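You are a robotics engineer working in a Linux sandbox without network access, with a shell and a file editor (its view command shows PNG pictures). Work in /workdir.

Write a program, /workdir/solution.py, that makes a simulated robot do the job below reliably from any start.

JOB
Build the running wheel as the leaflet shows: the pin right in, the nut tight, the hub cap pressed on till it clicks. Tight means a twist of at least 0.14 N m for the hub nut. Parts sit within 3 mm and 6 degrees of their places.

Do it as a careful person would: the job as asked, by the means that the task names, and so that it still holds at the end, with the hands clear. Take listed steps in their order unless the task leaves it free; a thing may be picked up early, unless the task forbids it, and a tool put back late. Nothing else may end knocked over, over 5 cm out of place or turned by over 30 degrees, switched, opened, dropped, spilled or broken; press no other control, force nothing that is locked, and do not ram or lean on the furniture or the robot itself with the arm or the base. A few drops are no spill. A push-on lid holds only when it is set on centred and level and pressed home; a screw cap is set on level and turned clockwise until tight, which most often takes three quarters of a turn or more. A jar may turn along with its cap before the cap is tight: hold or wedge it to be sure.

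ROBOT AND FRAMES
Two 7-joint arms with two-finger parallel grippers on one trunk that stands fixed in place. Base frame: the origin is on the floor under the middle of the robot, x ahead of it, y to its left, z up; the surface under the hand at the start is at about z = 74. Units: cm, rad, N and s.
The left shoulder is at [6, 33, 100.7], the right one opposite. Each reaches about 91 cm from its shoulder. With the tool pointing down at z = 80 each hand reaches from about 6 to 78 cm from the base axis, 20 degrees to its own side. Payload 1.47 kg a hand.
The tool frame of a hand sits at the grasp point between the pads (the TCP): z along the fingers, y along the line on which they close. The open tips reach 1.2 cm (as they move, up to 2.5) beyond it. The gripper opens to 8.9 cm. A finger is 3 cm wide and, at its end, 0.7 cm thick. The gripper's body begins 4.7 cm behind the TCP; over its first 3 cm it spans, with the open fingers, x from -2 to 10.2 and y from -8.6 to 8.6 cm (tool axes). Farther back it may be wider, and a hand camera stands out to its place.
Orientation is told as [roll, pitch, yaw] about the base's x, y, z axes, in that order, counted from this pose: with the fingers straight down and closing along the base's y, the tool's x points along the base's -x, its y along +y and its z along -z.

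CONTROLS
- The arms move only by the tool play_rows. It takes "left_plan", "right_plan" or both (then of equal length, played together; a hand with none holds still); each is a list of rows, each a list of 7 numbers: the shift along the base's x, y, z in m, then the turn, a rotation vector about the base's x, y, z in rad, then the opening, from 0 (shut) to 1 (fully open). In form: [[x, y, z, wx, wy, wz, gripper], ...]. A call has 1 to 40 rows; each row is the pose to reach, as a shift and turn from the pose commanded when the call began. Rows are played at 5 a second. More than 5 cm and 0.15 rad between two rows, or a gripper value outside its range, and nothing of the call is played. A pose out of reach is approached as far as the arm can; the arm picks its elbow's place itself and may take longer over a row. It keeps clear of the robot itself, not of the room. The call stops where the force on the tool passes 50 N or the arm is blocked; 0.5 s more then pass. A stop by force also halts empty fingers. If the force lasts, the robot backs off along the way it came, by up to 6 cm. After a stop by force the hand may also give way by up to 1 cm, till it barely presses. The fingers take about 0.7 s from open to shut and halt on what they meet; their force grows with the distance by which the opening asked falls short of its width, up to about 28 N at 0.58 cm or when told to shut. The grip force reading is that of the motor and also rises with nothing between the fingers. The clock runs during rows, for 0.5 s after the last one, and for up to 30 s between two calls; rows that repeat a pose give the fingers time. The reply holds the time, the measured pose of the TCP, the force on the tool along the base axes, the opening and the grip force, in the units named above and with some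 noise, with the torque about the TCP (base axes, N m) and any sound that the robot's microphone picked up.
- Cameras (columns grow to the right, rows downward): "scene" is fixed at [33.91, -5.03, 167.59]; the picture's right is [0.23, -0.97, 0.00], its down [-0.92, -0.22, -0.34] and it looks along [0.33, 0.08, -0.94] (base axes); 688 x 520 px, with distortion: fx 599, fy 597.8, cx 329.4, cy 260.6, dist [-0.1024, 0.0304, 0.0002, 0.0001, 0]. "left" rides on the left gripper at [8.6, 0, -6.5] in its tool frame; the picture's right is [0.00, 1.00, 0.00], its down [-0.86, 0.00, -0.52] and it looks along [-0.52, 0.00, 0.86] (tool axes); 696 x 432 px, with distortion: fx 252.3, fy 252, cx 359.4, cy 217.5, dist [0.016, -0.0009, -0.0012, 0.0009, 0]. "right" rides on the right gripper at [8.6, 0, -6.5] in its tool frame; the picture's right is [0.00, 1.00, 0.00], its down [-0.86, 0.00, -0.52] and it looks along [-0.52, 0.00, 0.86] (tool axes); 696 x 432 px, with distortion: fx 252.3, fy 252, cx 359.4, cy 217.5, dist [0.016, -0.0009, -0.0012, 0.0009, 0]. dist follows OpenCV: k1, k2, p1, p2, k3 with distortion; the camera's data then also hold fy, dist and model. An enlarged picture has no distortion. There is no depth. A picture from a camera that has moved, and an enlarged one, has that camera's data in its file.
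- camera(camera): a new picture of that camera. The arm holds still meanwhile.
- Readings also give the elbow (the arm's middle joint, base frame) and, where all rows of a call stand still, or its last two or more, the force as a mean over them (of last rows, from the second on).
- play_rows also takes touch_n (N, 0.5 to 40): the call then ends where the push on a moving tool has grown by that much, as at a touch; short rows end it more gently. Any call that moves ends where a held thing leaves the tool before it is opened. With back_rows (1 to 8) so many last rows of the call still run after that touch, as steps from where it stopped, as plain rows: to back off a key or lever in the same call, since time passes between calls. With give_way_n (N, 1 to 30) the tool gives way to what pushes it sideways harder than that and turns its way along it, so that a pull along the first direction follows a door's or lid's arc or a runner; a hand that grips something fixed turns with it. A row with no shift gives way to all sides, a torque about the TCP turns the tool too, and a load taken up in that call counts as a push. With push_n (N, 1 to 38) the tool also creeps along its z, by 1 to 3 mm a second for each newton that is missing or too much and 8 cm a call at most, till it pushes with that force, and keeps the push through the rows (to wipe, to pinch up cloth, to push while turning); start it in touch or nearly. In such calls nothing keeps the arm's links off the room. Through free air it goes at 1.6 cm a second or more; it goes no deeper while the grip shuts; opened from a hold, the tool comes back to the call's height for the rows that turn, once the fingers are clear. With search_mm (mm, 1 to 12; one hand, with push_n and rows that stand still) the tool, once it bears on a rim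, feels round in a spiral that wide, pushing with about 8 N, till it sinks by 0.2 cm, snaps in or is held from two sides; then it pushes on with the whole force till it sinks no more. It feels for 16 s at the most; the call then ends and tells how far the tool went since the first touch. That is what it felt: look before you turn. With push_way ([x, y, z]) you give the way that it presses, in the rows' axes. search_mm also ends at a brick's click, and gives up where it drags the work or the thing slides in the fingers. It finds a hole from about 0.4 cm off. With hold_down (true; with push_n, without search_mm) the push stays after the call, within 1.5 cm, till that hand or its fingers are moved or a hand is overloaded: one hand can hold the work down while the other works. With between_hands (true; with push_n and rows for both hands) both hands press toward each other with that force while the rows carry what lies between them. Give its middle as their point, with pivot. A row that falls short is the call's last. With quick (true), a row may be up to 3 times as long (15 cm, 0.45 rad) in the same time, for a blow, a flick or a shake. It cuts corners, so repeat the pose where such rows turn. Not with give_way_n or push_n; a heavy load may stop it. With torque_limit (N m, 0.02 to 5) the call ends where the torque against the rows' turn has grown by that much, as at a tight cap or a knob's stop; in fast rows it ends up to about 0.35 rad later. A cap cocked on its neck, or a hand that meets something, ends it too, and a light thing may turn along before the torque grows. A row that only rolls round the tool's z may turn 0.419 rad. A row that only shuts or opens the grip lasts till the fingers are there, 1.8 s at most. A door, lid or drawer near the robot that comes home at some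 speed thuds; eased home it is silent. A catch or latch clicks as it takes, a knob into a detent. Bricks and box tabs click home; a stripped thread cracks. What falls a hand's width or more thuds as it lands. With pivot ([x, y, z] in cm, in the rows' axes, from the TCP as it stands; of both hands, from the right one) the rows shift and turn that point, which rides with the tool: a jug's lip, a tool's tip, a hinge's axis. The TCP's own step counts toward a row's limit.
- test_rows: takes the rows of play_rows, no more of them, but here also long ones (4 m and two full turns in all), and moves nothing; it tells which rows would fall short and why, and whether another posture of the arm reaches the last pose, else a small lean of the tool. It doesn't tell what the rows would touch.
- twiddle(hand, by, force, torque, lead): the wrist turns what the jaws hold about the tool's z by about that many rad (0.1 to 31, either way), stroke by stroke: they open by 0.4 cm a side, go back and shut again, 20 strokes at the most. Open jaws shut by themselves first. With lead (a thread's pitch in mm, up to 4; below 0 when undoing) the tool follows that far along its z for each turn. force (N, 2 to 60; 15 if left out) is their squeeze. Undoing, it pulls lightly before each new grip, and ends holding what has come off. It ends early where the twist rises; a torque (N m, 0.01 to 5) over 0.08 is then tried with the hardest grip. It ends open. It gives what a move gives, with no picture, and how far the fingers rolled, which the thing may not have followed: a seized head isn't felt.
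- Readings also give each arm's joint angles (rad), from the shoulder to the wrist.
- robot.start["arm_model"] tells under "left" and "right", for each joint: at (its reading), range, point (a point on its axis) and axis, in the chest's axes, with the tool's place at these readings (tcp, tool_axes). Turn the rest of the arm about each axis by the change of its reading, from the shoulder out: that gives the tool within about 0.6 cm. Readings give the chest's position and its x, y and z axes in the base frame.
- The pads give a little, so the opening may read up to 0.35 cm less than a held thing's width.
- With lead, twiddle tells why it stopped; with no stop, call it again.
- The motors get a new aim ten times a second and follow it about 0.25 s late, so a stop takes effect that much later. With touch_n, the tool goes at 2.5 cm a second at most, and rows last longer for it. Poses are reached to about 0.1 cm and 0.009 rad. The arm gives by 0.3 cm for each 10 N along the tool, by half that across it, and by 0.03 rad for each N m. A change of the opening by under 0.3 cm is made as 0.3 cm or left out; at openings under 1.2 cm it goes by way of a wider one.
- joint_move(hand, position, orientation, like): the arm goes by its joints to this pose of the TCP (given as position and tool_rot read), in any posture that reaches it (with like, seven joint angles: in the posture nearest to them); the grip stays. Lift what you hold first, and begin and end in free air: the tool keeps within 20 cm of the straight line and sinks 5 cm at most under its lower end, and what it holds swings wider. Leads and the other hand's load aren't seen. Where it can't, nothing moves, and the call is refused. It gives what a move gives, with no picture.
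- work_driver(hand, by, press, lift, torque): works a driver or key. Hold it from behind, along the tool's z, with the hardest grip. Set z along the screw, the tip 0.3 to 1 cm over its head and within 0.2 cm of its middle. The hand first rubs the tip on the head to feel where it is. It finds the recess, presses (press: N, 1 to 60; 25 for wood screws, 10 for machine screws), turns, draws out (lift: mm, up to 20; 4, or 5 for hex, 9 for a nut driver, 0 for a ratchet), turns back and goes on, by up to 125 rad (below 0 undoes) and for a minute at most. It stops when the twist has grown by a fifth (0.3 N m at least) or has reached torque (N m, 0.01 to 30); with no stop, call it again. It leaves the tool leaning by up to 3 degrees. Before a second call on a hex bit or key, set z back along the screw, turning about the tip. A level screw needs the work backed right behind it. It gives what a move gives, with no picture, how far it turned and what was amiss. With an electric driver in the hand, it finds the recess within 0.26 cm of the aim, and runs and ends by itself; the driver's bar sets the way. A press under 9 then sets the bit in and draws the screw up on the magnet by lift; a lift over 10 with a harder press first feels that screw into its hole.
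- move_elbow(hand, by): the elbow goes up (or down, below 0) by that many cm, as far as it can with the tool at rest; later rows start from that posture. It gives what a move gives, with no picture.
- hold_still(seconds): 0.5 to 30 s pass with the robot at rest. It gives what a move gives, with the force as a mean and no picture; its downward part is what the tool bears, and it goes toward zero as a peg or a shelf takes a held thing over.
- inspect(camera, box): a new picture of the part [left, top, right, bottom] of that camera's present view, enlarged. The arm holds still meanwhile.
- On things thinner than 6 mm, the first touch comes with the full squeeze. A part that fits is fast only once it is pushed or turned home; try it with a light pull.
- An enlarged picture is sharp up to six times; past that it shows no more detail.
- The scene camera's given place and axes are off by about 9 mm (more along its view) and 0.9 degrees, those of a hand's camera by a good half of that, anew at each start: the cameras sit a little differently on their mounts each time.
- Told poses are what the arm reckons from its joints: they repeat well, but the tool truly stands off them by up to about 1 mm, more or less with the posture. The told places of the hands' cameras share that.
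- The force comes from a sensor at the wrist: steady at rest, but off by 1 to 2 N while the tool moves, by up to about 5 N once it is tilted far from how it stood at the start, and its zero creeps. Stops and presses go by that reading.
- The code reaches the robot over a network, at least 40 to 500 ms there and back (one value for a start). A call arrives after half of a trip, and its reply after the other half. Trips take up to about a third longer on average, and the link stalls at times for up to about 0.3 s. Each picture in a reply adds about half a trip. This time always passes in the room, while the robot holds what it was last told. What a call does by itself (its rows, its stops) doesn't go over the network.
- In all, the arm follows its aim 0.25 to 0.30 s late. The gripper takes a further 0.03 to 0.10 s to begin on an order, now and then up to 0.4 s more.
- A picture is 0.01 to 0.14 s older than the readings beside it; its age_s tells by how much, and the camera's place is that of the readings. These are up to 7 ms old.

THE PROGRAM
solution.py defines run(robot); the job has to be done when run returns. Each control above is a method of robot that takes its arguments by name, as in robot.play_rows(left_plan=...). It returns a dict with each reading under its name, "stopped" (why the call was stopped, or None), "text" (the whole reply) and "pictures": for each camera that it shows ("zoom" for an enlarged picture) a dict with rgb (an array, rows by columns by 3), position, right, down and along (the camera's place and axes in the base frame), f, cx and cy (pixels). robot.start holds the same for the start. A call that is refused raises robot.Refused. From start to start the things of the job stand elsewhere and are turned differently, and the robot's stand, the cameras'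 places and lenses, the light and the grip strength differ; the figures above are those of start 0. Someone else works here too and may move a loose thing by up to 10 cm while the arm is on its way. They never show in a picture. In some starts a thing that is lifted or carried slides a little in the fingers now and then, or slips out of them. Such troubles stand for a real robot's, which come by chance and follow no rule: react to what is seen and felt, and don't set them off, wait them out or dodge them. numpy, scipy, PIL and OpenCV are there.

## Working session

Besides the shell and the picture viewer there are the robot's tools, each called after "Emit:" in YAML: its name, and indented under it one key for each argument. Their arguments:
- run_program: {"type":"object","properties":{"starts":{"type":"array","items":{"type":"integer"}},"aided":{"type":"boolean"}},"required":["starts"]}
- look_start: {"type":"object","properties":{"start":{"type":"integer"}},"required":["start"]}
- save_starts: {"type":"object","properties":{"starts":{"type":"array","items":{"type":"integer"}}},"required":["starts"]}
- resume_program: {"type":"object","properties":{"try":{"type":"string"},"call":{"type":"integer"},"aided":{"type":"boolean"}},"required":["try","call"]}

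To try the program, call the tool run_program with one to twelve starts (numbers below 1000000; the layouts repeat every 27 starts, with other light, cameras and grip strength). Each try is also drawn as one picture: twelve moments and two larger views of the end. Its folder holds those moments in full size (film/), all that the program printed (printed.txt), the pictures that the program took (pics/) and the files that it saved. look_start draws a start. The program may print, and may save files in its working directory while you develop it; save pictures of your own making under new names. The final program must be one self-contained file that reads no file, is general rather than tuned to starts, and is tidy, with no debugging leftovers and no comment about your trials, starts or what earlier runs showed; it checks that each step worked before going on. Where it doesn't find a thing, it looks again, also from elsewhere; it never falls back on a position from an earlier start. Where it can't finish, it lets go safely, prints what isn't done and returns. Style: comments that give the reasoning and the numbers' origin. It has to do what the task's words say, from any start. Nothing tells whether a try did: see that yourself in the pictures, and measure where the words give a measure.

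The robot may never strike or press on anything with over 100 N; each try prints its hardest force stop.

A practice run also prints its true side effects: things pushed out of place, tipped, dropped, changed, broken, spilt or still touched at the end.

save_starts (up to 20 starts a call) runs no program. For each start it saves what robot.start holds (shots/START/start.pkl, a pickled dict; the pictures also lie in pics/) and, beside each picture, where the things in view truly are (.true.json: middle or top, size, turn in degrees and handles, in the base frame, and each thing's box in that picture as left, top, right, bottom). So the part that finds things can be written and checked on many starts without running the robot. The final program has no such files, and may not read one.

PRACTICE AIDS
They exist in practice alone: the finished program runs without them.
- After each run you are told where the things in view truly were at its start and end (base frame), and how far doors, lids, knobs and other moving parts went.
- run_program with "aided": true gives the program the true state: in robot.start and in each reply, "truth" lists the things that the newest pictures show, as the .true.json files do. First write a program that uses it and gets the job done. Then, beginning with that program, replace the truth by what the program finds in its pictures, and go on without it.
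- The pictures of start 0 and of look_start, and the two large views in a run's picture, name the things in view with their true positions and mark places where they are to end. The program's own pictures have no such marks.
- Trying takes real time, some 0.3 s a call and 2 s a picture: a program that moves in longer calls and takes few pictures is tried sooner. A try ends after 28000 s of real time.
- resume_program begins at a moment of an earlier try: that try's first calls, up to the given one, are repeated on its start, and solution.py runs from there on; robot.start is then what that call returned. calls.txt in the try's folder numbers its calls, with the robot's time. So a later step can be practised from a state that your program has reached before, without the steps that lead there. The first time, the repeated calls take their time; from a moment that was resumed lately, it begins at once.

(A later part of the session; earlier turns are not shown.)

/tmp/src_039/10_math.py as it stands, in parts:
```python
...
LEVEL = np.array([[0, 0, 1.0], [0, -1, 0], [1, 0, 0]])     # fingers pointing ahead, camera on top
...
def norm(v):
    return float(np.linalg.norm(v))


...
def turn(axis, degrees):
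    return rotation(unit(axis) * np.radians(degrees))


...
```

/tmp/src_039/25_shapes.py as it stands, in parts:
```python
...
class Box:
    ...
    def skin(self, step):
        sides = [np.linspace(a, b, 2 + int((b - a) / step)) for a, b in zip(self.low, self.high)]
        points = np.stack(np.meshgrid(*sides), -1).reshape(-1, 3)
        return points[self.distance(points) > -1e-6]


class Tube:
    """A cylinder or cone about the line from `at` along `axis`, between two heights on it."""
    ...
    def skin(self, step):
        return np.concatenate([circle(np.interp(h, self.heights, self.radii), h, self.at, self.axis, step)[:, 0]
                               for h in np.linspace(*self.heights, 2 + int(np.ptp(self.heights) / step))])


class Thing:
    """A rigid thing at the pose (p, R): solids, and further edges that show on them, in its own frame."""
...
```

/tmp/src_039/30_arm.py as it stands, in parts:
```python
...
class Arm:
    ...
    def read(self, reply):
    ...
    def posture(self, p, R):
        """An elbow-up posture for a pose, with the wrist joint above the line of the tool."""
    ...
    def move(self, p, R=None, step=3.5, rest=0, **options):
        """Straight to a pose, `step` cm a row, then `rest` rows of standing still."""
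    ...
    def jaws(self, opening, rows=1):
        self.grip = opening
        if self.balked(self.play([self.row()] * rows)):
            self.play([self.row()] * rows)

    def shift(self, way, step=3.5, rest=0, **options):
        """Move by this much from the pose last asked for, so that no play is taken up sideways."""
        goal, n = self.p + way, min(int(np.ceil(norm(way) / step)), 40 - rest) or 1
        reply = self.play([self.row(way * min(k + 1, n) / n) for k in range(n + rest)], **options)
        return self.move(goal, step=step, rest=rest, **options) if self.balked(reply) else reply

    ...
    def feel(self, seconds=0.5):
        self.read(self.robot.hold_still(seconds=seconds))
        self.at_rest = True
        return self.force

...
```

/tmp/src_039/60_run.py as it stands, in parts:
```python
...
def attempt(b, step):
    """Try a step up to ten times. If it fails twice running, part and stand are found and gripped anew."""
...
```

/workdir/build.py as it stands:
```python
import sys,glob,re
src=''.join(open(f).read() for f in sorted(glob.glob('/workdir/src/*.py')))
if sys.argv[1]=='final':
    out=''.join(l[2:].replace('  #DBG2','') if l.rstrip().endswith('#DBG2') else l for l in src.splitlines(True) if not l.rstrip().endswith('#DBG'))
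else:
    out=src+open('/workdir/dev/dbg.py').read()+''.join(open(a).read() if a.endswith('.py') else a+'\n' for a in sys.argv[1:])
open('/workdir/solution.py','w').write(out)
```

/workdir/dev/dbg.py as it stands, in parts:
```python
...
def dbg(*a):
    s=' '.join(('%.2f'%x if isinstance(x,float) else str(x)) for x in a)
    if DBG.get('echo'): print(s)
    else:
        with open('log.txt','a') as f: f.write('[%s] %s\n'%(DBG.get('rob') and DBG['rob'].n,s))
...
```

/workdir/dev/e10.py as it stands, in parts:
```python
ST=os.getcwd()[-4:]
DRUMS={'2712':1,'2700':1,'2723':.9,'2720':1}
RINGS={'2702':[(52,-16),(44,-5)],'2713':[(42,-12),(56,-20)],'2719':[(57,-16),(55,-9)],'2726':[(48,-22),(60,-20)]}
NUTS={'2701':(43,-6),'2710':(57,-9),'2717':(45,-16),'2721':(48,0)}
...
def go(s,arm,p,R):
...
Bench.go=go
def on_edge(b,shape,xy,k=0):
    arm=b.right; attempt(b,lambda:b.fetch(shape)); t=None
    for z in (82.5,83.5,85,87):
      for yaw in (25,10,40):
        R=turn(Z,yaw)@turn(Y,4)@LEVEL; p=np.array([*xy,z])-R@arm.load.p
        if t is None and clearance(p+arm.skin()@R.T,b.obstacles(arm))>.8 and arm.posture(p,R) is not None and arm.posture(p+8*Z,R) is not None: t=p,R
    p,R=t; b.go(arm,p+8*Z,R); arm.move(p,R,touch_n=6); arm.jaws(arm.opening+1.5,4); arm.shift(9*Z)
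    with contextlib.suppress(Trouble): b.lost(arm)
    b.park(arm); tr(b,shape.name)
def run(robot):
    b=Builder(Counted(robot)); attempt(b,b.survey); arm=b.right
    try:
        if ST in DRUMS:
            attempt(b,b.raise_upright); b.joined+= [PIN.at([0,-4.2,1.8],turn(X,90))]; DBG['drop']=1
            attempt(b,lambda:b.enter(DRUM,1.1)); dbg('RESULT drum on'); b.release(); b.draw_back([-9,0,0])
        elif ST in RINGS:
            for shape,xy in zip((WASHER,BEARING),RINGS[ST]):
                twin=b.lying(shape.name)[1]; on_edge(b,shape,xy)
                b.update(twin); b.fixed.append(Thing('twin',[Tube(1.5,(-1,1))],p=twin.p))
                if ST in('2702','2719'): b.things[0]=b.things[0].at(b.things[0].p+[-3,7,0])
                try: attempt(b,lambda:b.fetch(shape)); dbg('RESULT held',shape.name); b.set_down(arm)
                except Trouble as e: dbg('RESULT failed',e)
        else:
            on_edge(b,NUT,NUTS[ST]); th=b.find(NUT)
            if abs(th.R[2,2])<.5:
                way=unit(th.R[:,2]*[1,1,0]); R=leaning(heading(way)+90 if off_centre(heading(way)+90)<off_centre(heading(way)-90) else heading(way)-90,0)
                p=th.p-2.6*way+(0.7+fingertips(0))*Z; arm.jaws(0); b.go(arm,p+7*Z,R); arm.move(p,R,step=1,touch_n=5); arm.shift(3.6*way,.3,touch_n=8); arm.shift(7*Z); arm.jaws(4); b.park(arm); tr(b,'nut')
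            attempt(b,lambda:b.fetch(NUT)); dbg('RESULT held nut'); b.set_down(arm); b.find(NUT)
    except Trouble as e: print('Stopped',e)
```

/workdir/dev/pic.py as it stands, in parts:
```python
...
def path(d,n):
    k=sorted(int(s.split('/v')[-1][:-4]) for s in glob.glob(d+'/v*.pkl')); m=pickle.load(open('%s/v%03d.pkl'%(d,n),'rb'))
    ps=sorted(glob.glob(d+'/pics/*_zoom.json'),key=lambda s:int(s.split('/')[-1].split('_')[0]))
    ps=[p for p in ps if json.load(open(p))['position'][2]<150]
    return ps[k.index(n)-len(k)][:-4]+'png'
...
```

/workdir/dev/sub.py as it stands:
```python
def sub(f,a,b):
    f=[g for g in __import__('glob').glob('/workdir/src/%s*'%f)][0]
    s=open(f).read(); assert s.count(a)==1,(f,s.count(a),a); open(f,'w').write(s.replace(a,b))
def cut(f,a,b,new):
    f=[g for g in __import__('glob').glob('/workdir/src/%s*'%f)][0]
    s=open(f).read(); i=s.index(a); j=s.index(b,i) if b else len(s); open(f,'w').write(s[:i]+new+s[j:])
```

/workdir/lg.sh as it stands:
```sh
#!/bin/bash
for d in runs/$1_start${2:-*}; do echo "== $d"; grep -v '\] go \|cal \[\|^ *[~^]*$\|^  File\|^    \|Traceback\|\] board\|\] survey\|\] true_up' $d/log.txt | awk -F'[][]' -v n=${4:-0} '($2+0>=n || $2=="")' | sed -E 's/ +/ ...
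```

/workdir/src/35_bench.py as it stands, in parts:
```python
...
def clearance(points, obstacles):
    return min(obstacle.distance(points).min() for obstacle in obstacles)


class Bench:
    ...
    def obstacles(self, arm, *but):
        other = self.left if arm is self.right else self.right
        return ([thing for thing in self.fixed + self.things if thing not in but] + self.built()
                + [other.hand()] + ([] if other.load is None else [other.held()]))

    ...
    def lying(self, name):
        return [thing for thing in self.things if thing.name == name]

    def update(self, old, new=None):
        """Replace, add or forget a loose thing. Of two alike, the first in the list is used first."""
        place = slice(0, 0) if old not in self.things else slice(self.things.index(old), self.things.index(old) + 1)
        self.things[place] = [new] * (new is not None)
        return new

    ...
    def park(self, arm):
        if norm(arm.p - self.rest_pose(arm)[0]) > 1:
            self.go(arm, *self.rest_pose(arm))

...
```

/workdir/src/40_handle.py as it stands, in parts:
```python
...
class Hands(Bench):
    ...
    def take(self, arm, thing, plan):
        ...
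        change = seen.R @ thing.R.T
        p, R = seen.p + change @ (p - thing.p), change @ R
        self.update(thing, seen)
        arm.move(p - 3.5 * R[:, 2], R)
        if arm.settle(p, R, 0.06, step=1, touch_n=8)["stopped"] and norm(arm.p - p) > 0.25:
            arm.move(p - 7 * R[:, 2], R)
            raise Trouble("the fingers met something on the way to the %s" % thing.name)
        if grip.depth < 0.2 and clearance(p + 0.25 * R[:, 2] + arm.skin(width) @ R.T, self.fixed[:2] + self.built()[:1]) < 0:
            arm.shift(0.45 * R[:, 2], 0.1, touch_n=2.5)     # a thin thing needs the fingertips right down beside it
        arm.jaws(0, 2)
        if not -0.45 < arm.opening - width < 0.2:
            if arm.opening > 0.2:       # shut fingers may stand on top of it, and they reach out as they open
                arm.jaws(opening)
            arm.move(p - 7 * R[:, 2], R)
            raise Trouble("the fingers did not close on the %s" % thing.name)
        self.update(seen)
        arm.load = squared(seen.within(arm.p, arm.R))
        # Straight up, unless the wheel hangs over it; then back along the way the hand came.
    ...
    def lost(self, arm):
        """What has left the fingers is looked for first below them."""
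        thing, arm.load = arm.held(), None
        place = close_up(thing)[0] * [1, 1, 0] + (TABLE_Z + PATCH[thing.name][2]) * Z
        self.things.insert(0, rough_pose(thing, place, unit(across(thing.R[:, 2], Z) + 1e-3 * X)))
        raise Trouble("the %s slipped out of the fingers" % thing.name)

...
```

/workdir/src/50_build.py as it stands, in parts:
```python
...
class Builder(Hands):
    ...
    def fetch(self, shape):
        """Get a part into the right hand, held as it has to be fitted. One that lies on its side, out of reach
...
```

```bash
cd /workdir; for s in 2712 2700 2723 2720; do ./lg.sh 040 $s 125 0 | awk '/FORCED/{f=1} f' | grep -v 'advance\|SAVED\|refused' | head -14; done; ./lg.sh 040 2719 135 44; ./lg.sh 040 2721 135 44
```

```text
[195] FORCED DROP [54.32 14.42 88.48]
[199] T wheel drum [53.7, 13.4, 84.5] -95.00 86
[199] TROUBLE forced drop
[216] examine drum [56.07 13.47 84.25] tilt 90.2 yaw 179.2 share 0.81 err [-0.03 0.01 -0.06] (90 yaw -91.0)
[216] grip drum z [ 1. -0.01 0. ] y [-0.01 -1. -0. ] depth 0.45 gap 1.40
[221] above drum [56.12 13.46 84.34] tilt 90.0 yaw 179.2 share 0.85 err [0.02 0. 0.04] (90 yaw -91.0)
[228] load drum [-0.05 -0.01 3.07] moved [-0.03 -0.01 0.05] turned [ 0.09 0.3 -0.09] share 0.85 op 3.36 n 1
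[231] load drum [-0.04 -0.04 3.07] moved [ 0.01 -0.03 0. ] turned [-0.1 0.06 0.16] share 0.87 op 3.36 n 1
[235] RESULT drum on
[195] FORCED DROP [54.11 8.95 88.37]
[199] T wheel drum [53.9, 8.8, 85.2] -87.00 93
[199] TROUBLE forced drop
[216] examine drum [55.93 8.49 85.06] tilt 99.5 yaw -179.4 share 0.71 err [ 0.08 -0.04 -0.15] (99 yaw -80.0)
[216] grip drum z [0.99 0.01 0.16] y [ 0.02 -1. -0.06] depth 0.45 gap 1.40
[221] above drum [55.91 8.01 85.23] tilt 99.5 yaw -178.4 share 0.29 err [-3.74 -0.58 -0.08] (75 yaw -104.0)
[221] TROUBLE the drum is not where it was
[236] examine drum [59.57 8.47 83.93] tilt 75.7 yaw -179.7 share 0.75 err [-0.03 -0.05 -0.1 ] (75 yaw -104.0)
[236] grip drum z [ 0.97 0.01 -0.25] y [ 0.03 -1. 0.09] depth 0.45 gap 1.40
[240] above drum [59.62 8.47 83.98] tilt 75.7 yaw -179.5 share 0.77 err [ 0.02 -0.05 -0.05] (75 yaw -104.0)
[249] load drum [-0.04 -0.01 3.07] moved [-0.05 -0.01 0.06] turned [-0.34 -0.67 0.01] share 0.74 op 3.33 n 15
[252] load drum [-0.05 -0.02 3.09] moved [-0.01 -0.01 0.02] turned [-0.06 0.06 0.02] share 0.78 op 3.33 n 15
[254] RESULT drum on
[162] FORCED DROP [56.93 11.43 88.52]
[166] T wheel drum [56.4, 11.2, 84.5] -99.00 88
[166] TROUBLE forced drop
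[184] examine drum [59.11 10.76 84.27] tilt 90.3 yaw 171.8 share 0.73 err [ 0.04 -0.1 -0.05] (90 yaw -98.0)
[184] grip drum z [ 0.99 -0.14 -0. ] y [-0.14 -0.99 0. ] depth 0.45 gap 1.40
[189] above drum [59.16 10.83 84.32] tilt 90.0 yaw 172.0 share 0.82 err [ 0.09 -0.04 0.02] (90 yaw -98.0)
[196] load drum [-0.06 -0.02 3.14] moved [-0.01 -0.02 0.06] turned [0.29 0.11 0.01] share 0.89 op 3.40 n 1
[199] load drum [-0.06 -0. 3.17] moved [-0.01 0.02 0.03] turned [-0.01 -0.13 0. ] share 0.89 op 3.40 n 1
[203] RESULT drum on
[152] FORCED DROP [55.6 4.51 88.53]
[156] T wheel drum [55.5, 4.6, 85.2] -94.00 94
[156] TROUBLE forced drop
[170] examine drum [57.11 2.24 74.73] tilt 0.2 yaw -0.0 share 0.13 err [ 2.91 -2.87 -6.77] (101 yaw -100.0)
[195] examine drum [52.48 4.19 73.71] tilt 0.1 yaw -0.0 share 0.13 err [-1.62 -0.9 -7.79] (101 yaw -100.0)
[223] examine drum [57.06 5.19 85.13] tilt 100.4 yaw -179.3 share 0.96 err [-0.09 0.05 -0.03] (101 yaw -100.0)
[224] nudge drum [-0.87 -0.5 0. ] 25 180 -0.08
[240] examine drum [58.1 5.91 84.38] tilt 90.8 yaw -174.0 share 0.94 err [-0.09 -0.01 -0.07] (91 yaw -85.0)
[240] grip drum z [0.99 0.1 0. ] y [ 0.1 -0.99 -0. ] depth 0.45 gap 1.40
[245] steady upright [69.33 4.5 75.82] tilt 0.2 yaw 0.1 share 0.78 err [ 0.01 0.07 -0.09] (90 yaw -90.0)
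[251] held [-0.69 -0.38 5.43]
[251] TROUBLE there is no room for the right hand at [53. -5. 90.]
[265] examine drum [58.13 5.92 84.38] tilt 90.8 yaw -173.9 share 0.88 err [-0.05 -0.01 -0.06] (91 yaw -85.0)
[265] grip drum z [0.99 0.11 0. ] y [ 0.11 -0.99 -0. ] depth 0.45 gap 1.40
== runs/040_start2719
[47] load washer [ 0. -0. 2.13] moved [ 0.01 -0. 0.05] turned [-0.1 1.7 0. ] share 0.89 op 2.48 n 1
[53] T nylon washer [70.5, -12.2, 75.9] -90.00 0
[53] T nylon washer [59.9, -15.7, 75.1] -28.00 180
[59] examine washer [53.19 -9.02 76.72] tilt 0.0 yaw 0.0 share 0.19 err [-6.71 6.68 1.62] (180 yaw -28.0)
[68] examine washer [ 59.85 -15.72 75.06] tilt 0.1 yaw -0.0 share 0.95 err [-0.05 -0.02 -0.04] (180 yaw -28.0)
[68] grip washer z [ 0. -0. -1.] y [ 0.34 -0.94 0. ] depth 0.11 gap 1.40
[72] above washer [ 59.89 -15.72 75.11] tilt 0.0 yaw -0.0 share 0.98 err [-0.01 -0.02 0.01] (180 yaw -28.0)
[77] TROUBLE the fingers did not close on the washer
[85] examine washer [ 59.45 -16.51 75.97] tilt 0.0 yaw 0.0 share 0.06 err [ 1.85 -6.21 0.87] (180 yaw -37.0)
[94] examine washer [ 57.56 -10.35 75.08] tilt 0.1 yaw -0.0 share 0.98 err [-0.04 -0.05 -0.02] (180 yaw -37.0)
[94] grip washer z [ 0. -0. -1.] y [ 0.34 -0.94 0. ] depth 0.11 gap 1.40
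[98] above washer [ 57.58 -10.33 75.11] tilt 0.0 yaw -0.0 share 1.00 err [-0.02 -0.03 0.01] (180 yaw -37.0)
[108] load washer [-0.02 -0. 2.24] moved [-0.03 -0. -0.04] turned [ 0.29 -0.34 -0. ] share 0.97 op 2.59 n 1
[108] RESULT held washer
[119] examine bearing [ 64.43 -18.74 76.03] tilt 5.0 yaw 58.2 share 0.90 err [-0.07 -0.04 0.03] (0 yaw -90.0)
[119] grip bearing z [ 0. -0. -1.] y [ 0.34 -0.94 0. ] depth 0.60 gap 1.40
[123] above bearing [ 64.49 -18.7 76.06] tilt 0.0 yaw 58.2 share 0.93 err [-0.01 -0. 0.06] (0 yaw -90.0)
[132] load bearing [ 0.1 -0. 1.89] moved [ 0.04 -0. -0.02] turned [-0.02 0.56 -0. ] share 0.79 op 2.16 n 8
== runs/040_start2721
[47] load nut [-0.07 -0. 2.06] moved [-0.03 -0. 0.03] turned [ 0.1 -1.31 0. ] share 0.78 op 2.88 n 8
[53] T hub nut [51.6, 0.8, 75.5] 95.00 90
[59] examine nut [48.72 -0.87 75.41] tilt 180.0 yaw 34.9 share 0.24 err [-2.88 -1.67 -0.09] (90 yaw 95.0)
[74] examine nut [51.39 0.73 75.71] tilt 179.9 yaw -23.2 share 0.62 err [-0.21 -0.07 0.21] (90 yaw 95.0)
[80] examine nut [51.46 0.78 75.36] tilt 90.2 yaw 3.8 share 0.75 err [-0.14 -0.02 -0.14] (90 yaw 95.0)
[80] grip nut z [-0.42 -0.03 -0.91] y [ 0.07 -1. 0. ] depth 0.30 gap 0.70
[84] above nut [51.54 0.83 75.48] tilt 90.0 yaw 5.7 share 0.81 err [-0.06 0.03 -0.02] (90 yaw 95.0)
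[91] load nut [ 0.05 -0. 2.25] moved [ 0.02 -0. 0.07] turned [-0.01 1.69 -0.02] share 0.84 op 2.81 n 1
[102] examine nut [46.89 0.09 74.77] tilt 0.0 yaw -0.0 share 0.83 err [-0.11 -0.01 0.07] (0 yaw 136.0)
[102] grip nut z [ 0. -0. -1.] y [ 0.34 -0.94 0. ] depth 0.50 gap 1.40
[106] above nut [46.9 0.11 74.71] tilt 0.0 yaw -0.0 share 0.85 err [-0.1 0.01 0.01] (0 yaw 136.0)
[113] load nut [ 0.02 -0. 1.97] moved [ 0.01 -0. 0.02] turned [-0.05 -1.05 -0. ] share 0.85 op 2.88 n 1
[113] RESULT held nut
[124] examine nut [47.72 0.13 74.73] tilt 0.1 yaw -0.0 share 0.84 err [-0.18 0.03 0.03] (0 yaw 115.0)
```

```bash
cd /workdir; for n in 73 74 75 76 77 99 100 101 102 103 104; do grep "^\[$n\]" runs/040_start2719/moves.txt | sed -E 's/ +/ /g; s/ y\[[^]]*\]//; s/ T\[.*Lp\[[^]]*\] LF\[[^]]*\]//' | cut -c1-230; done; grep -h "did not close" runs/03[6-9]*/log.txt | sed 's/.*on the//' | sort | uniq -c; grep -h "grip washer.*depth 0.11" runs/03[6-9]*/log.txt | wc -l
```

```text
[73] 105.4 r p[ 59.89 -15.78 81. ] z[-0. -0. -1.] op 4.00 F[ 0.1 0.1 -0.2]
[74] 107.4 r p[ 59.84 -15.7 77.53] z[ 0.01 -0. -1. ] op 4.00 F[ 0.1 0.2 -0.1]
[75] 109.0 r p[ 59.87 -15.69 77.31] z[ 0.01 -0. -1. ] op 4.00 F[-0.1 0.1 -0.1]stopped in row 5 (right hand): the force on the tool changed by as much as was asked; the commanded pose now lies on the row's line, as far along as the
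[76] 110.4 r p[ 59.87 -15.71 77.32] z[ 0.01 -0. -1. ] op 0.00 F[-0.13 0.08 0.59]
[77] 111.7 r p[ 59.81 -15.62 84.55] z[ 0. 0. -1.] op 0.00 F[0. 0.1 0. ]
[99] 143.6 r p[ 57.68 -10.34 81.11] z[ 0. -0. -1.] op 4.00 F[ 0.1 0.2 -0.3]
[100] 145.6 r p[ 57.55 -10.25 77.49] z[ 0. -0. -1.] op 4.00 F[ 0. 0.2 -0.2]
[101] 146.6 r p[ 57.54 -10.37 77.49] z[ 0. 0. -1.] op 4.00 F[-0.1 0.2 -0.2]
[102] 148.2 r p[ 57.56 -10.37 77.5 ] z[ 0. 0.01 -1. ] op 4.00 F[-0.1 0.2 -0.1]
[103] 149.5 r p[ 57.6 -10.38 77.32] z[ 0. 0.01 -1. ] op 4.00 F[ 0.2 0.3 -0.1]stopped in row 4 (right hand): the force on the tool changed by as much as was asked; the commanded pose now lies on the row's line, as far along as the 
[104] 150.7 r p[ 57.59 -10.36 77.39] z[-0. 0. -1.] op 2.59 F[ 0.6 -0.95 1.44]
      2  bearing
      1  cap
      2  nut
      2  spacer
      9  washer
30
```

```bash
cd /workdir; python3 - <<'E'
import sys; sys.path.insert(0,'dev')
from sub import sub
sub('40','''            arm.shift(0.45 * R[:, 2], 0.1, touch_n=2.5)     # a thin thing needs the fingertips right down beside it
''','''            # A thin thing needs the fingertips right down beside it, and close by, lest they flick it away.
            arm.jaws(width + 0.5)
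            arm.shift(0.45 * R[:, 2], 0.1, touch_n=2.5)
''')
s=open('dev/e10.py').read()
a=s.index('def on_edge'); b=s.index('def run(')
s=s[:a]+'''def on_edge(b,shape,xy):
  arm=b.right
  for k in range(4):
    attempt(b,lambda:b.fetch(shape)); t=None
    places=sorted(itertools.product(range(44,62,2),range(-22,8,2),(81.5,83,85),(25,10,40,0)),key=lambda c:norm(np.array(c[:2])-xy)+2*c[2])
    for x,y,z,yaw in places:
        R=turn(Z,yaw)@turn(Y,2)@LEVEL; p=np.array([x,y,z])-R@arm.load.p
        if (clearance(p+arm.skin()@R.T,b.obstacles(arm))>.8 and clearance(np.array([x,y,75.])+Tube(3,(0.1,2)).skin(.5),b.things+b.fixed[2:])>0
            and arm.posture(p,R) is not None and arm.posture(p+8*Z,R) is not None):
            try: b.go(arm,p+8*Z,R); t=1; break
            except NoWay: pass
    arm.move(p,R,touch_n=6); arm.feel(); arm.jaws(arm.opening+1.5,4); arm.shift(9*Z); at=np.array([x,y,75.])
    with contextlib.suppress(Trouble): b.lost(arm)
    b.park(arm); r=b.robot.camera(camera='scene'); T=[t for t in r['truth'] if shape.name in t['name']]
    t=min(T,key=lambda t:norm(at-t['centre'])) if T else None; dbg('DROPPED',(x,y,z),t and (t['centre'],t.get('tilt')))
    if t and 60<t.get('tilt',0)<120: return
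'''+s[b:]
s=s.replace("DRUMS={'2712':1,'2700':1,'2723':.9,'2720':1}","DRUMS={}").replace("'2726':[(48,-22),(60,-20)]}","'2726':[(48,-22),(60,-20)],'2712':[(48,0),(48,-6)],'2720':[(50,-6),(50,0)]}")
s=s.replace("twin=b.lying(shape.name)[1]; on_edge(b,shape,xy)","twin=b.lying(shape.name)[1]; b.update(twin); b.things.append(Thing('twin',[Tube(1.5,(-1,1))],p=twin.p)); on_edge(b,shape,xy)").replace("                b.update(twin); b.fixed.append(Thing('twin',[Tube(1.5,(-1,1))],p=twin.p))\n","").replace("if ST in('2702','2719')","if ST in('2702','2719','2712','2720')")
open('dev/e10.py','w').write(s)
E
python3 build.py dev/e5.py dev/e10.py && python3 -c "import solution"
```

```text
(no output)
```

Emit:
run_program:
  starts: [2712,2720,2702,2713,2719,2701,2710,2717]
  aided: true

```text
start 2712: the program ran to its end; ended at 2206 s after 1019 calls; force stops 0; side effects: none; picture: runs/041_start2712/film.png
truly, at the start (base frame, cm): wheel upright middle [63.7, 0.8, 79.8], turned -90.0 degrees; locking pin middle [48.4, -5.1, 75.2], turned 121.0 degrees; nylon washer middle [70.5, -7.2, 75.9], turned -90.0 degrees; nylon washer middle [70.5, -13.7, 75.9], turned -90.0 degrees; axle spacer middle [74.1, 15.9, 75.5], turned 154.0 degrees; ball bearing middle [64.5, -7.2, 76.0], turned -90.0 degrees; ball bearing middle [64.5, -13.7, 76.0], turned -90.0 degrees; wheel drum middle [64.0, 35.8, 78.0], turned -90.0 degrees; hub nut middle [58.5, -13.7, 75.6], turned -90.0 degrees; hub cap middle [38.2, -12.2, 74.8], turned -119.0 degrees; running wheel work board middle [63.0, 14.3, 75.1], turned -90.0 degrees; wheel foot middle [64.0, 14.3, 77.1], turned -90.0 degrees; blue t-shirt middle [73.3, -33.7, 77.5], its own corners (two of the hem,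 then the upper outer ends) [[65.5, -34.4, 74.5], [72.7, -33.4, 74.5], [78.3, -43.8, 74.5], [67.9, -26.1, 74.5]], the middle of its top edge [81.8, -36.1, 74.9], 20% lying open; laundry basket middle [73.0, -35.0, 78.0], turned -90.0 degrees
truly, at the end (base frame, cm): wheel upright middle [63.7, 0.8, 79.8], turned -90.0 degrees; locking pin middle [48.3, -5.1, 75.2], turned 121.0 degrees; nylon washer middle [47.1, 8.0, 74.2], turned 71.0 degrees; nylon washer middle [70.5, -13.7, 75.9], turned -90.0 degrees; axle spacer middle [74.1, 15.9, 75.5], turned 154.0 degrees; ball bearing middle [64.5, -7.2, 76.0], turned -90.0 degrees; ball bearing middle [64.5, -13.7, 76.0], turned -90.0 degrees; wheel drum middle [64.0, 35.8, 78.0], turned -90.0 degrees; hub nut middle [58.5, -13.7, 75.6], turned -90.0 degrees; hub cap middle [38.2, -12.2, 74.8], turned -119.0 degrees; running wheel work board middle [63.0, 14.3, 75.1], turned -90.0 degrees; wheel foot middle [64.0, 14.3, 77.1], turned -90.0 degrees; leaflet middle [90.8, 8.7, 87.3], turned -94.0 degrees
Stopped the washer could not be brought into a pose to grip

start 2720: the program ran to its end; ended at 678 s after 399 calls; force stops 0; side effects: none; picture: runs/041_start2720/film.png
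truly, at the start (base frame, cm): wheel upright middle [68.7, -9.2, 79.8], turned -90.0 degrees; locking pin middle [52.6, -9.2, 75.2], turned -23.0 degrees; nylon washer middle [75.5, -17.2, 75.9], turned -90.0 degrees; nylon washer middle [75.5, -23.7, 75.9], turned -90.0 degrees; axle spacer middle [63.4, -14.3, 75.5], turned -12.0 degrees; ball bearing middle [69.5, -17.2, 76.0], turned -90.0 degrees; ball bearing middle [69.5, -23.7, 76.0], turned -90.0 degrees; wheel drum middle [65.3, 26.2, 78.0], turned -14.0 degrees; hub nut middle [59.2, -18.9, 75.6], turned 124.0 degrees; hub cap middle [47.0, -25.6, 74.8], turned 143.0 degrees; blue t-shirt middle [78.3, -43.7, 77.5], its own corners (two of the hem, then the upper outer ends) [[70.5, -44.4, 74.5], [77.7, -43.4, 74.5], [83.4, -53.8, 74.5], [72.9, -36.1, 74.5]], the middle of its top edge [86.8, -46.1, 74.9], 20% lying open; laundry basket middle [78.0, -45.0, 78.0], turned -90.0 degrees; running wheel work board middle [68.0, 4.3, 75.1], turned -90.0 degrees
truly, at the end (base frame, cm): wheel upright middle [68.7, -9.2, 79.8], turned -90.0 degrees; locking pin middle [52.6, -9.2, 75.2], turned -24.0 degrees; nylon washer middle [75.5, -17.2, 75.9], turned -90.0 degrees; nylon washer middle [48.0, -9.5, 74.2], turned 106.0 degrees; axle spacer middle [63.4, -14.3, 75.5], turned -12.0 degrees; ball bearing middle [42.6, -9.6, 74.3], turned 62.0 degrees; ball bearing middle [69.5, -23.7, 76.0], turned -90.0 degrees; wheel drum middle [65.3, 26.2, 78.0], turned -14.0 degrees; hub nut middle [59.2, -18.9, 75.6], turned 124.0 degrees; hub cap middle [47.0, -25.6, 74.8], turned 143.0 degrees; running wheel work board middle [68.0, 4.3, 75.1], turned -90.0 degrees; wheel foot middle [69.0, 4.3, 77.1], turned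 -90.0 degrees

start 2702: the program ran to its end; ended at 362 s after 202 calls; force stops 0; side effects: none; picture: runs/041_start2702/film.png
truly, at the start (base frame, cm): wheel upright middle [63.7, -4.2, 79.8], turned -90.0 degrees; locking pin middle [52.8, -12.0, 75.7], turned -73.0 degrees; nylon washer middle [70.5, -12.2, 75.9], turned -90.0 degrees; nylon washer middle [70.5, -18.7, 75.9], turned -90.0 degrees; axle spacer middle [74.1, -9.1, 75.5], turned -145.0 degrees; ball bearing middle [64.5, -12.2, 76.0], turned -90.0 degrees; ball bearing middle [64.5, -18.7, 76.0], turned -90.0 degrees; wheel drum middle [65.7, 31.8, 78.0], turned -70.0 degrees; hub nut middle [58.5, -18.7, 75.6], turned -90.0 degrees; hub cap middle [51.7, -26.4, 74.8], turned 175.0 degrees; blue t-shirt middle [73.3, -38.7, 77.5], its own corners (two of the hem, then the upper outer ends) [[65.5, -39.4, 74.5], [72.7, -38.4, 74.5], [78.3, -48.8, 74.5], [67.9, -31.1, 74.5]], the middle of its top edge [81.8, -41.1, 74.9], 20% lying open; laundry basket middle [73.0, -40.0, 78.0], turned -90.0 degrees; running wheel work board middle [63.0, 9.3, 75.1], turned -90.0 degrees; wheel foot middle [64.0, 9.3, 77.1], turned -90.0 degrees
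truly, at the end (base frame, cm): wheel upright middle [63.7, -4.2, 79.8], turned -90.0 degrees; locking pin middle [52.8, -12.0, 75.7], turned -73.0 degrees; nylon washer middle [70.5, -12.2, 75.9], turned -90.0 degrees; nylon washer middle [42.7, -4.7, 74.2], turned 107.0 degrees; axle spacer middle [74.1, -9.1, 75.5], turned -145.0 degrees; ball bearing middle [37.3, -9.7, 74.3], turned 48.0 degrees; ball bearing middle [64.5, -18.7, 76.0], turned -90.0 degrees; wheel drum middle [65.7, 31.8, 78.0], turned -70.0 degrees; hub nut middle [58.5, -18.7, 75.6], turned -90.0 degrees; hub cap middle [51.7, -26.4, 74.8], turned 175.0 degrees; running wheel work board middle [63.0, 9.3, 75.1], turned -90.0 degrees; wheel foot middle [64.0, 9.3, 77.1], turned -90.0 degrees

start 2713: the program ran to its end; ended at 433 s after 266 calls; force stops 0; side effects: none; picture: runs/041_start2713/film.png
truly, at the start (base frame, cm): wheel upright middle [63.7, -4.2, 79.8], turned -90.0 degrees; locking pin middle [49.1, -2.9, 75.4], turned -51.0 degrees; nylon washer middle [70.5, -12.2, 75.9], turned -90.0 degrees; nylon washer middle [70.5, -18.7, 75.9], turned -90.0 degrees; axle spacer middle [76.6, 4.3, 75.5], turned 45.0 degrees; ball bearing middle [64.5, -12.2, 76.0], turned -90.0 degrees; ball bearing middle [64.5, -18.7, 76.0], turned -90.0 degrees; wheel drum middle [64.0, 30.8, 78.0], turned -90.0 degrees; hub nut middle [64.2, -23.4, 75.6], turned -58.0 degrees; hub cap middle [53.3, -24.1, 75.7], turned 47.0 degrees; blue t-shirt middle [73.3, -38.7, 77.5], its own corners (two of the hem, then the upper outer ends) [[65.5, -39.4, 74.5], [72.7, -38.4, 74.5], [78.3, -48.8, 74.5], [67.9, -31.1, 74.5]], the middle of its top edge [81.8, -41.1, 74.9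], 20% lying open; laundry basket middle [73.0, -40.0, 78.0], turned -90.0 degrees; wheel foot middle [64.0, 9.3, 77.1], turned -90.0 degrees; running wheel work board middle [63.0, 9.3, 75.1], turned -90.0 degrees
truly, at the end (base frame, cm): wheel upright middle [63.7, -4.2, 79.8], turned -90.0 degrees; locking pin middle [49.1, -2.9, 75.4], turned -51.0 degrees; nylon washer middle [70.5, -12.2, 75.9], turned -90.0 degrees; nylon washer middle [42.8, -4.7, 74.2], turned 101.0 degrees; axle spacer middle [76.6, 4.3, 75.5], turned 45.0 degrees; ball bearing middle [37.4, -9.6, 74.3], turned 91.0 degrees; ball bearing middle [64.5, -18.7, 76.0], turned -90.0 degrees; wheel drum middle [64.0, 30.8, 78.0], turned -90.0 degrees; hub nut middle [64.2, -23.4, 75.6], turned -58.0 degrees; hub cap middle [53.3, -24.1, 75.7], turned 47.0 degrees; running wheel work board middle [63.0, 9.3, 75.1], turned -90.0 degrees; wheel foot middle [64.0, 9.3, 77.1], turned -90.0 degrees

start 2719: the program ran to its end; ended at 315 s after 187 calls; force stops 0; side effects: none; picture: runs/041_start2719/film.png
truly, at the start (base frame, cm): wheel upright middle [63.7, -4.2, 79.8], turned -90.0 degrees; locking pin middle [44.9, -11.9, 74.6], turned -72.0 degrees; nylon washer middle [70.5, -12.2, 75.9], turned -90.0 degrees; nylon washer middle [70.5, -18.7, 75.9], turned -90.0 degrees; axle spacer middle [75.5, -10.2, 75.5], turned -23.0 degrees; ball bearing middle [64.5, -12.2, 76.0], turned -90.0 degrees; ball bearing middle [64.5, -18.7, 76.0], turned -90.0 degrees; wheel drum middle [65.1, 29.9, 78.0], turned 104.0 degrees; hub nut middle [55.5, -16.7, 75.6], turned 43.0 degrees; hub cap middle [45.6, -25.6, 74.8], turned 61.0 degrees; running wheel work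 board middle [63.0, 9.3, 75.1], turned -90.0 degrees; wheel foot middle [64.0, 9.3, 77.1], turned -90.0 degrees; blue t-shirt middle [73.3, -38.7, 77.5], its own corners (two of the hem, then the upper outer ends) [[65.5, -39.4, 74.5], [72.7, -38.4, 74.5], [78.3, -48.8, 74.5], [67.9, -31.1, 74.5]], the middle of its top edge [81.8, -41.1, 74.9], 20% lying open; laundry basket middle [73.0, -40.0, 78.0], turned -90.0 degrees
truly, at the end (base frame, cm):

start 2701: the program ran to its end; ended at 676 s after 392 calls; force stops 0; side effects: none; picture: runs/041_start2701/film.png
truly, at the start (base frame, cm): wheel upright middle [63.7, -4.2, 79.8], turned -90.0 degrees; locking pin middle [51.8, -6.3, 76.1], turned -90.0 degrees; nylon washer middle [70.5, -12.2, 75.9], turned -90.0 degrees; nylon washer middle [70.5, -18.7, 75.9], turned -90.0 degrees; axle spacer middle [74.5, 4.0, 75.5], turned 124.0 degrees; ball bearing middle [64.5, -12.2, 76.0], turned -90.0 degrees; ball bearing middle [64.5, -18.7, 76.0], turned -90.0 degrees; wheel drum middle [58.7, 31.8, 78.0], turned -98.0 degrees; hub nut middle [62.1, -24.2, 75.6], turned 116.0 degrees; hub cap middle [37.2, -15.9, 74.8], turned 125.0 degrees; running wheel work board middle [63.0, 9.3, 75.1], turned -90.0 degrees; wheel foot middle [64.0, 9.3, 77.1], turned -90.0 degrees
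truly, at the end (base frame, cm): wheel upright middle [63.7, -4.2, 79.8], turned -90.0 degrees; locking pin middle [52.0, -6.3, 76.1], turned -86.0 degrees; nylon washer middle [70.5, -12.2, 75.9], turned -90.0 degrees; nylon washer middle [70.5, -18.7, 75.9], turned -90.0 degrees; axle spacer middle [74.5, 4.0, 75.5], turned 124.0 degrees; ball bearing middle [64.5, -12.2, 76.0], turned -90.0 degrees; ball bearing middle [64.5, -18.7, 76.0], turned -90.0 degrees; wheel drum middle [58.7, 31.8, 78.0], turned -98.0 degrees; hub nut middle [42.7, -4.9, 74.7], turned -32.0 degrees; hub cap middle [37.2, -15.9, 74.8], turned 125.0 degrees; running wheel work board middle [63.0, 9.3, 75.1], turned -90.0 degrees; wheel foot middle [64.0, 9.3, 77.1], turned -90.0 degrees

start 2710: the program ran to its end; ended at 300 s after 163 calls; force stops 0; side effects: none; picture: runs/041_start2710/film.png
truly, at the start (base frame, cm): wheel upright middle [63.7, -4.2, 79.8], turned -90.0 degrees; locking pin middle [47.8, -9.6, 75.1], turned 112.0 degrees; nylon washer middle [70.5, -12.2, 75.9], turned -90.0 degrees; nylon washer middle [70.5, -18.7, 75.9], turned -90.0 degrees; axle spacer middle [77.4, 10.7, 75.5], turned 93.0 degrees; ball bearing middle [64.5, -12.2, 76.0], turned -90.0 degrees; ball bearing middle [64.5, -18.7, 76.0], turned -90.0 degrees; wheel drum middle [60.9, 31.1, 78.0], turned 26.0 degrees; hub nut middle [58.5, -18.7, 75.6], turned -90.0 degrees; hub cap middle [40.9, -17.4, 74.8], turned 136.0 degrees; blue t-shirt middle [73.2, -38.7, 77.5], its own corners (two of the hem, then the upper outer ends) [[65.5, -39.4, 74.5], [72.7, -38.5, 74.5], [78.3, -48.8, 74.5], [67.8, -31.2, 74.5]], the middle of its top edge [81.8, -41.1, 74.9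], 20% lying open; wheel foot middle [64.0, 9.3, 77.1], turned -90.0 degrees; running wheel work board middle [63.0, 9.3, 75.1], turned -90.0 degrees; laundry basket middle [73.0, -40.0, 78.0], turned -90.0 degrees
truly, at the end (base frame, cm): wheel upright middle [63.7, -4.2, 79.8], turned -90.0 degrees; locking pin middle [47.8, -9.6, 75.1], turned 112.0 degrees; nylon washer middle [70.5, -12.2, 75.9], turned -90.0 degrees; nylon washer middle [70.5, -18.7, 75.9], turned -90.0 degrees; axle spacer middle [77.4, 10.7, 75.5], turned 93.0 degrees; ball bearing middle [64.5, -12.2, 76.0], turned -90.0 degrees; ball bearing middle [64.5, -18.7, 76.0], turned -90.0 degrees; wheel drum middle [60.9, 31.1, 78.0], turned 26.0 degrees; hub nut middle [42.6, -4.9, 74.7], turned 70.0 degrees; hub cap middle [40.9, -17.4, 74.8], turned 136.0 degrees; running wheel work board middle [63.0, 9.3, 75.1], turned -90.0 degrees; wheel foot middle [64.0, 9.3, 77.1], turned -90.0 degrees

start 2717: the program ran to its end; ended at 264 s after 146 calls; force stops 0; side effects: none; picture: runs/041_start2717/film.png
truly, at the start (base frame, cm): wheel upright middle [63.7, -4.2, 79.8], turned -90.0 degrees; locking pin middle [43.5, -11.4, 74.6], turned 73.0 degrees; nylon washer middle [70.5, -12.2, 75.9], turned -90.0 degrees; nylon washer middle [70.5, -18.7, 75.9], turned -90.0 degrees; axle spacer middle [58.5, -12.2, 75.5], turned -90.0 degrees; ball bearing middle [64.5, -12.2, 76.0], turned -90.0 degrees; ball bearing middle [64.5, -18.7, 76.0], turned -90.0 degrees; wheel drum middle [64.0, 30.8, 78.0], turned -90.0 degrees; hub nut middle [56.1, -24.6, 75.6], turned -45.0 degrees; hub cap middle [43.6, -22.5, 74.8], turned 25.0 degrees; blue t-shirt middle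 [73.3, -38.7, 77.5], its own corners (two of the hem, then the upper outer ends) [[65.5, -39.4, 74.5], [72.7, -38.4, 74.5], [78.3, -48.8, 74.5], [67.9, -31.1, 74.5]], the middle of its top edge [81.8, -41.1, 74.9], 20% lying open; laundry basket middle [73.0, -40.0, 78.0], turned -90.0 degrees; running wheel work board middle [63.0, 9.3, 75.1], turned -90.0 degrees; wheel foot middle [64.0, 9.3, 77.1], turned -90.0 degrees
truly, at the end (base frame, cm): wheel upright middle [63.7, -4.2, 79.8], turned -90.0 degrees; locking pin middle [43.2, -11.6, 74.6], turned 70.0 degrees; nylon washer middle [70.5, -12.2, 75.9], turned -90.0 degrees; nylon washer middle [70.5, -18.7, 75.9], turned -90.0 degrees; axle spacer middle [58.5, -12.2, 75.5], turned -90.0 degrees; ball bearing middle [64.5, -12.2, 76.0], turned -90.0 degrees; ball bearing middle [64.5, -18.7, 76.0], turned -90.0 degrees; wheel drum middle [64.0, 30.8, 78.0], turned -90.0 degrees; hub nut middle [42.8, -5.1, 74.7], turned 58.0 degrees; hub cap middle [43.6, -22.5, 74.8], turned 25.0 degrees; running wheel work board middle [63.0, 9.3, 75.1], turned -90.0 degrees; wheel foot middle [64.0, 9.3, 77.1], turned -90.0 degrees
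```

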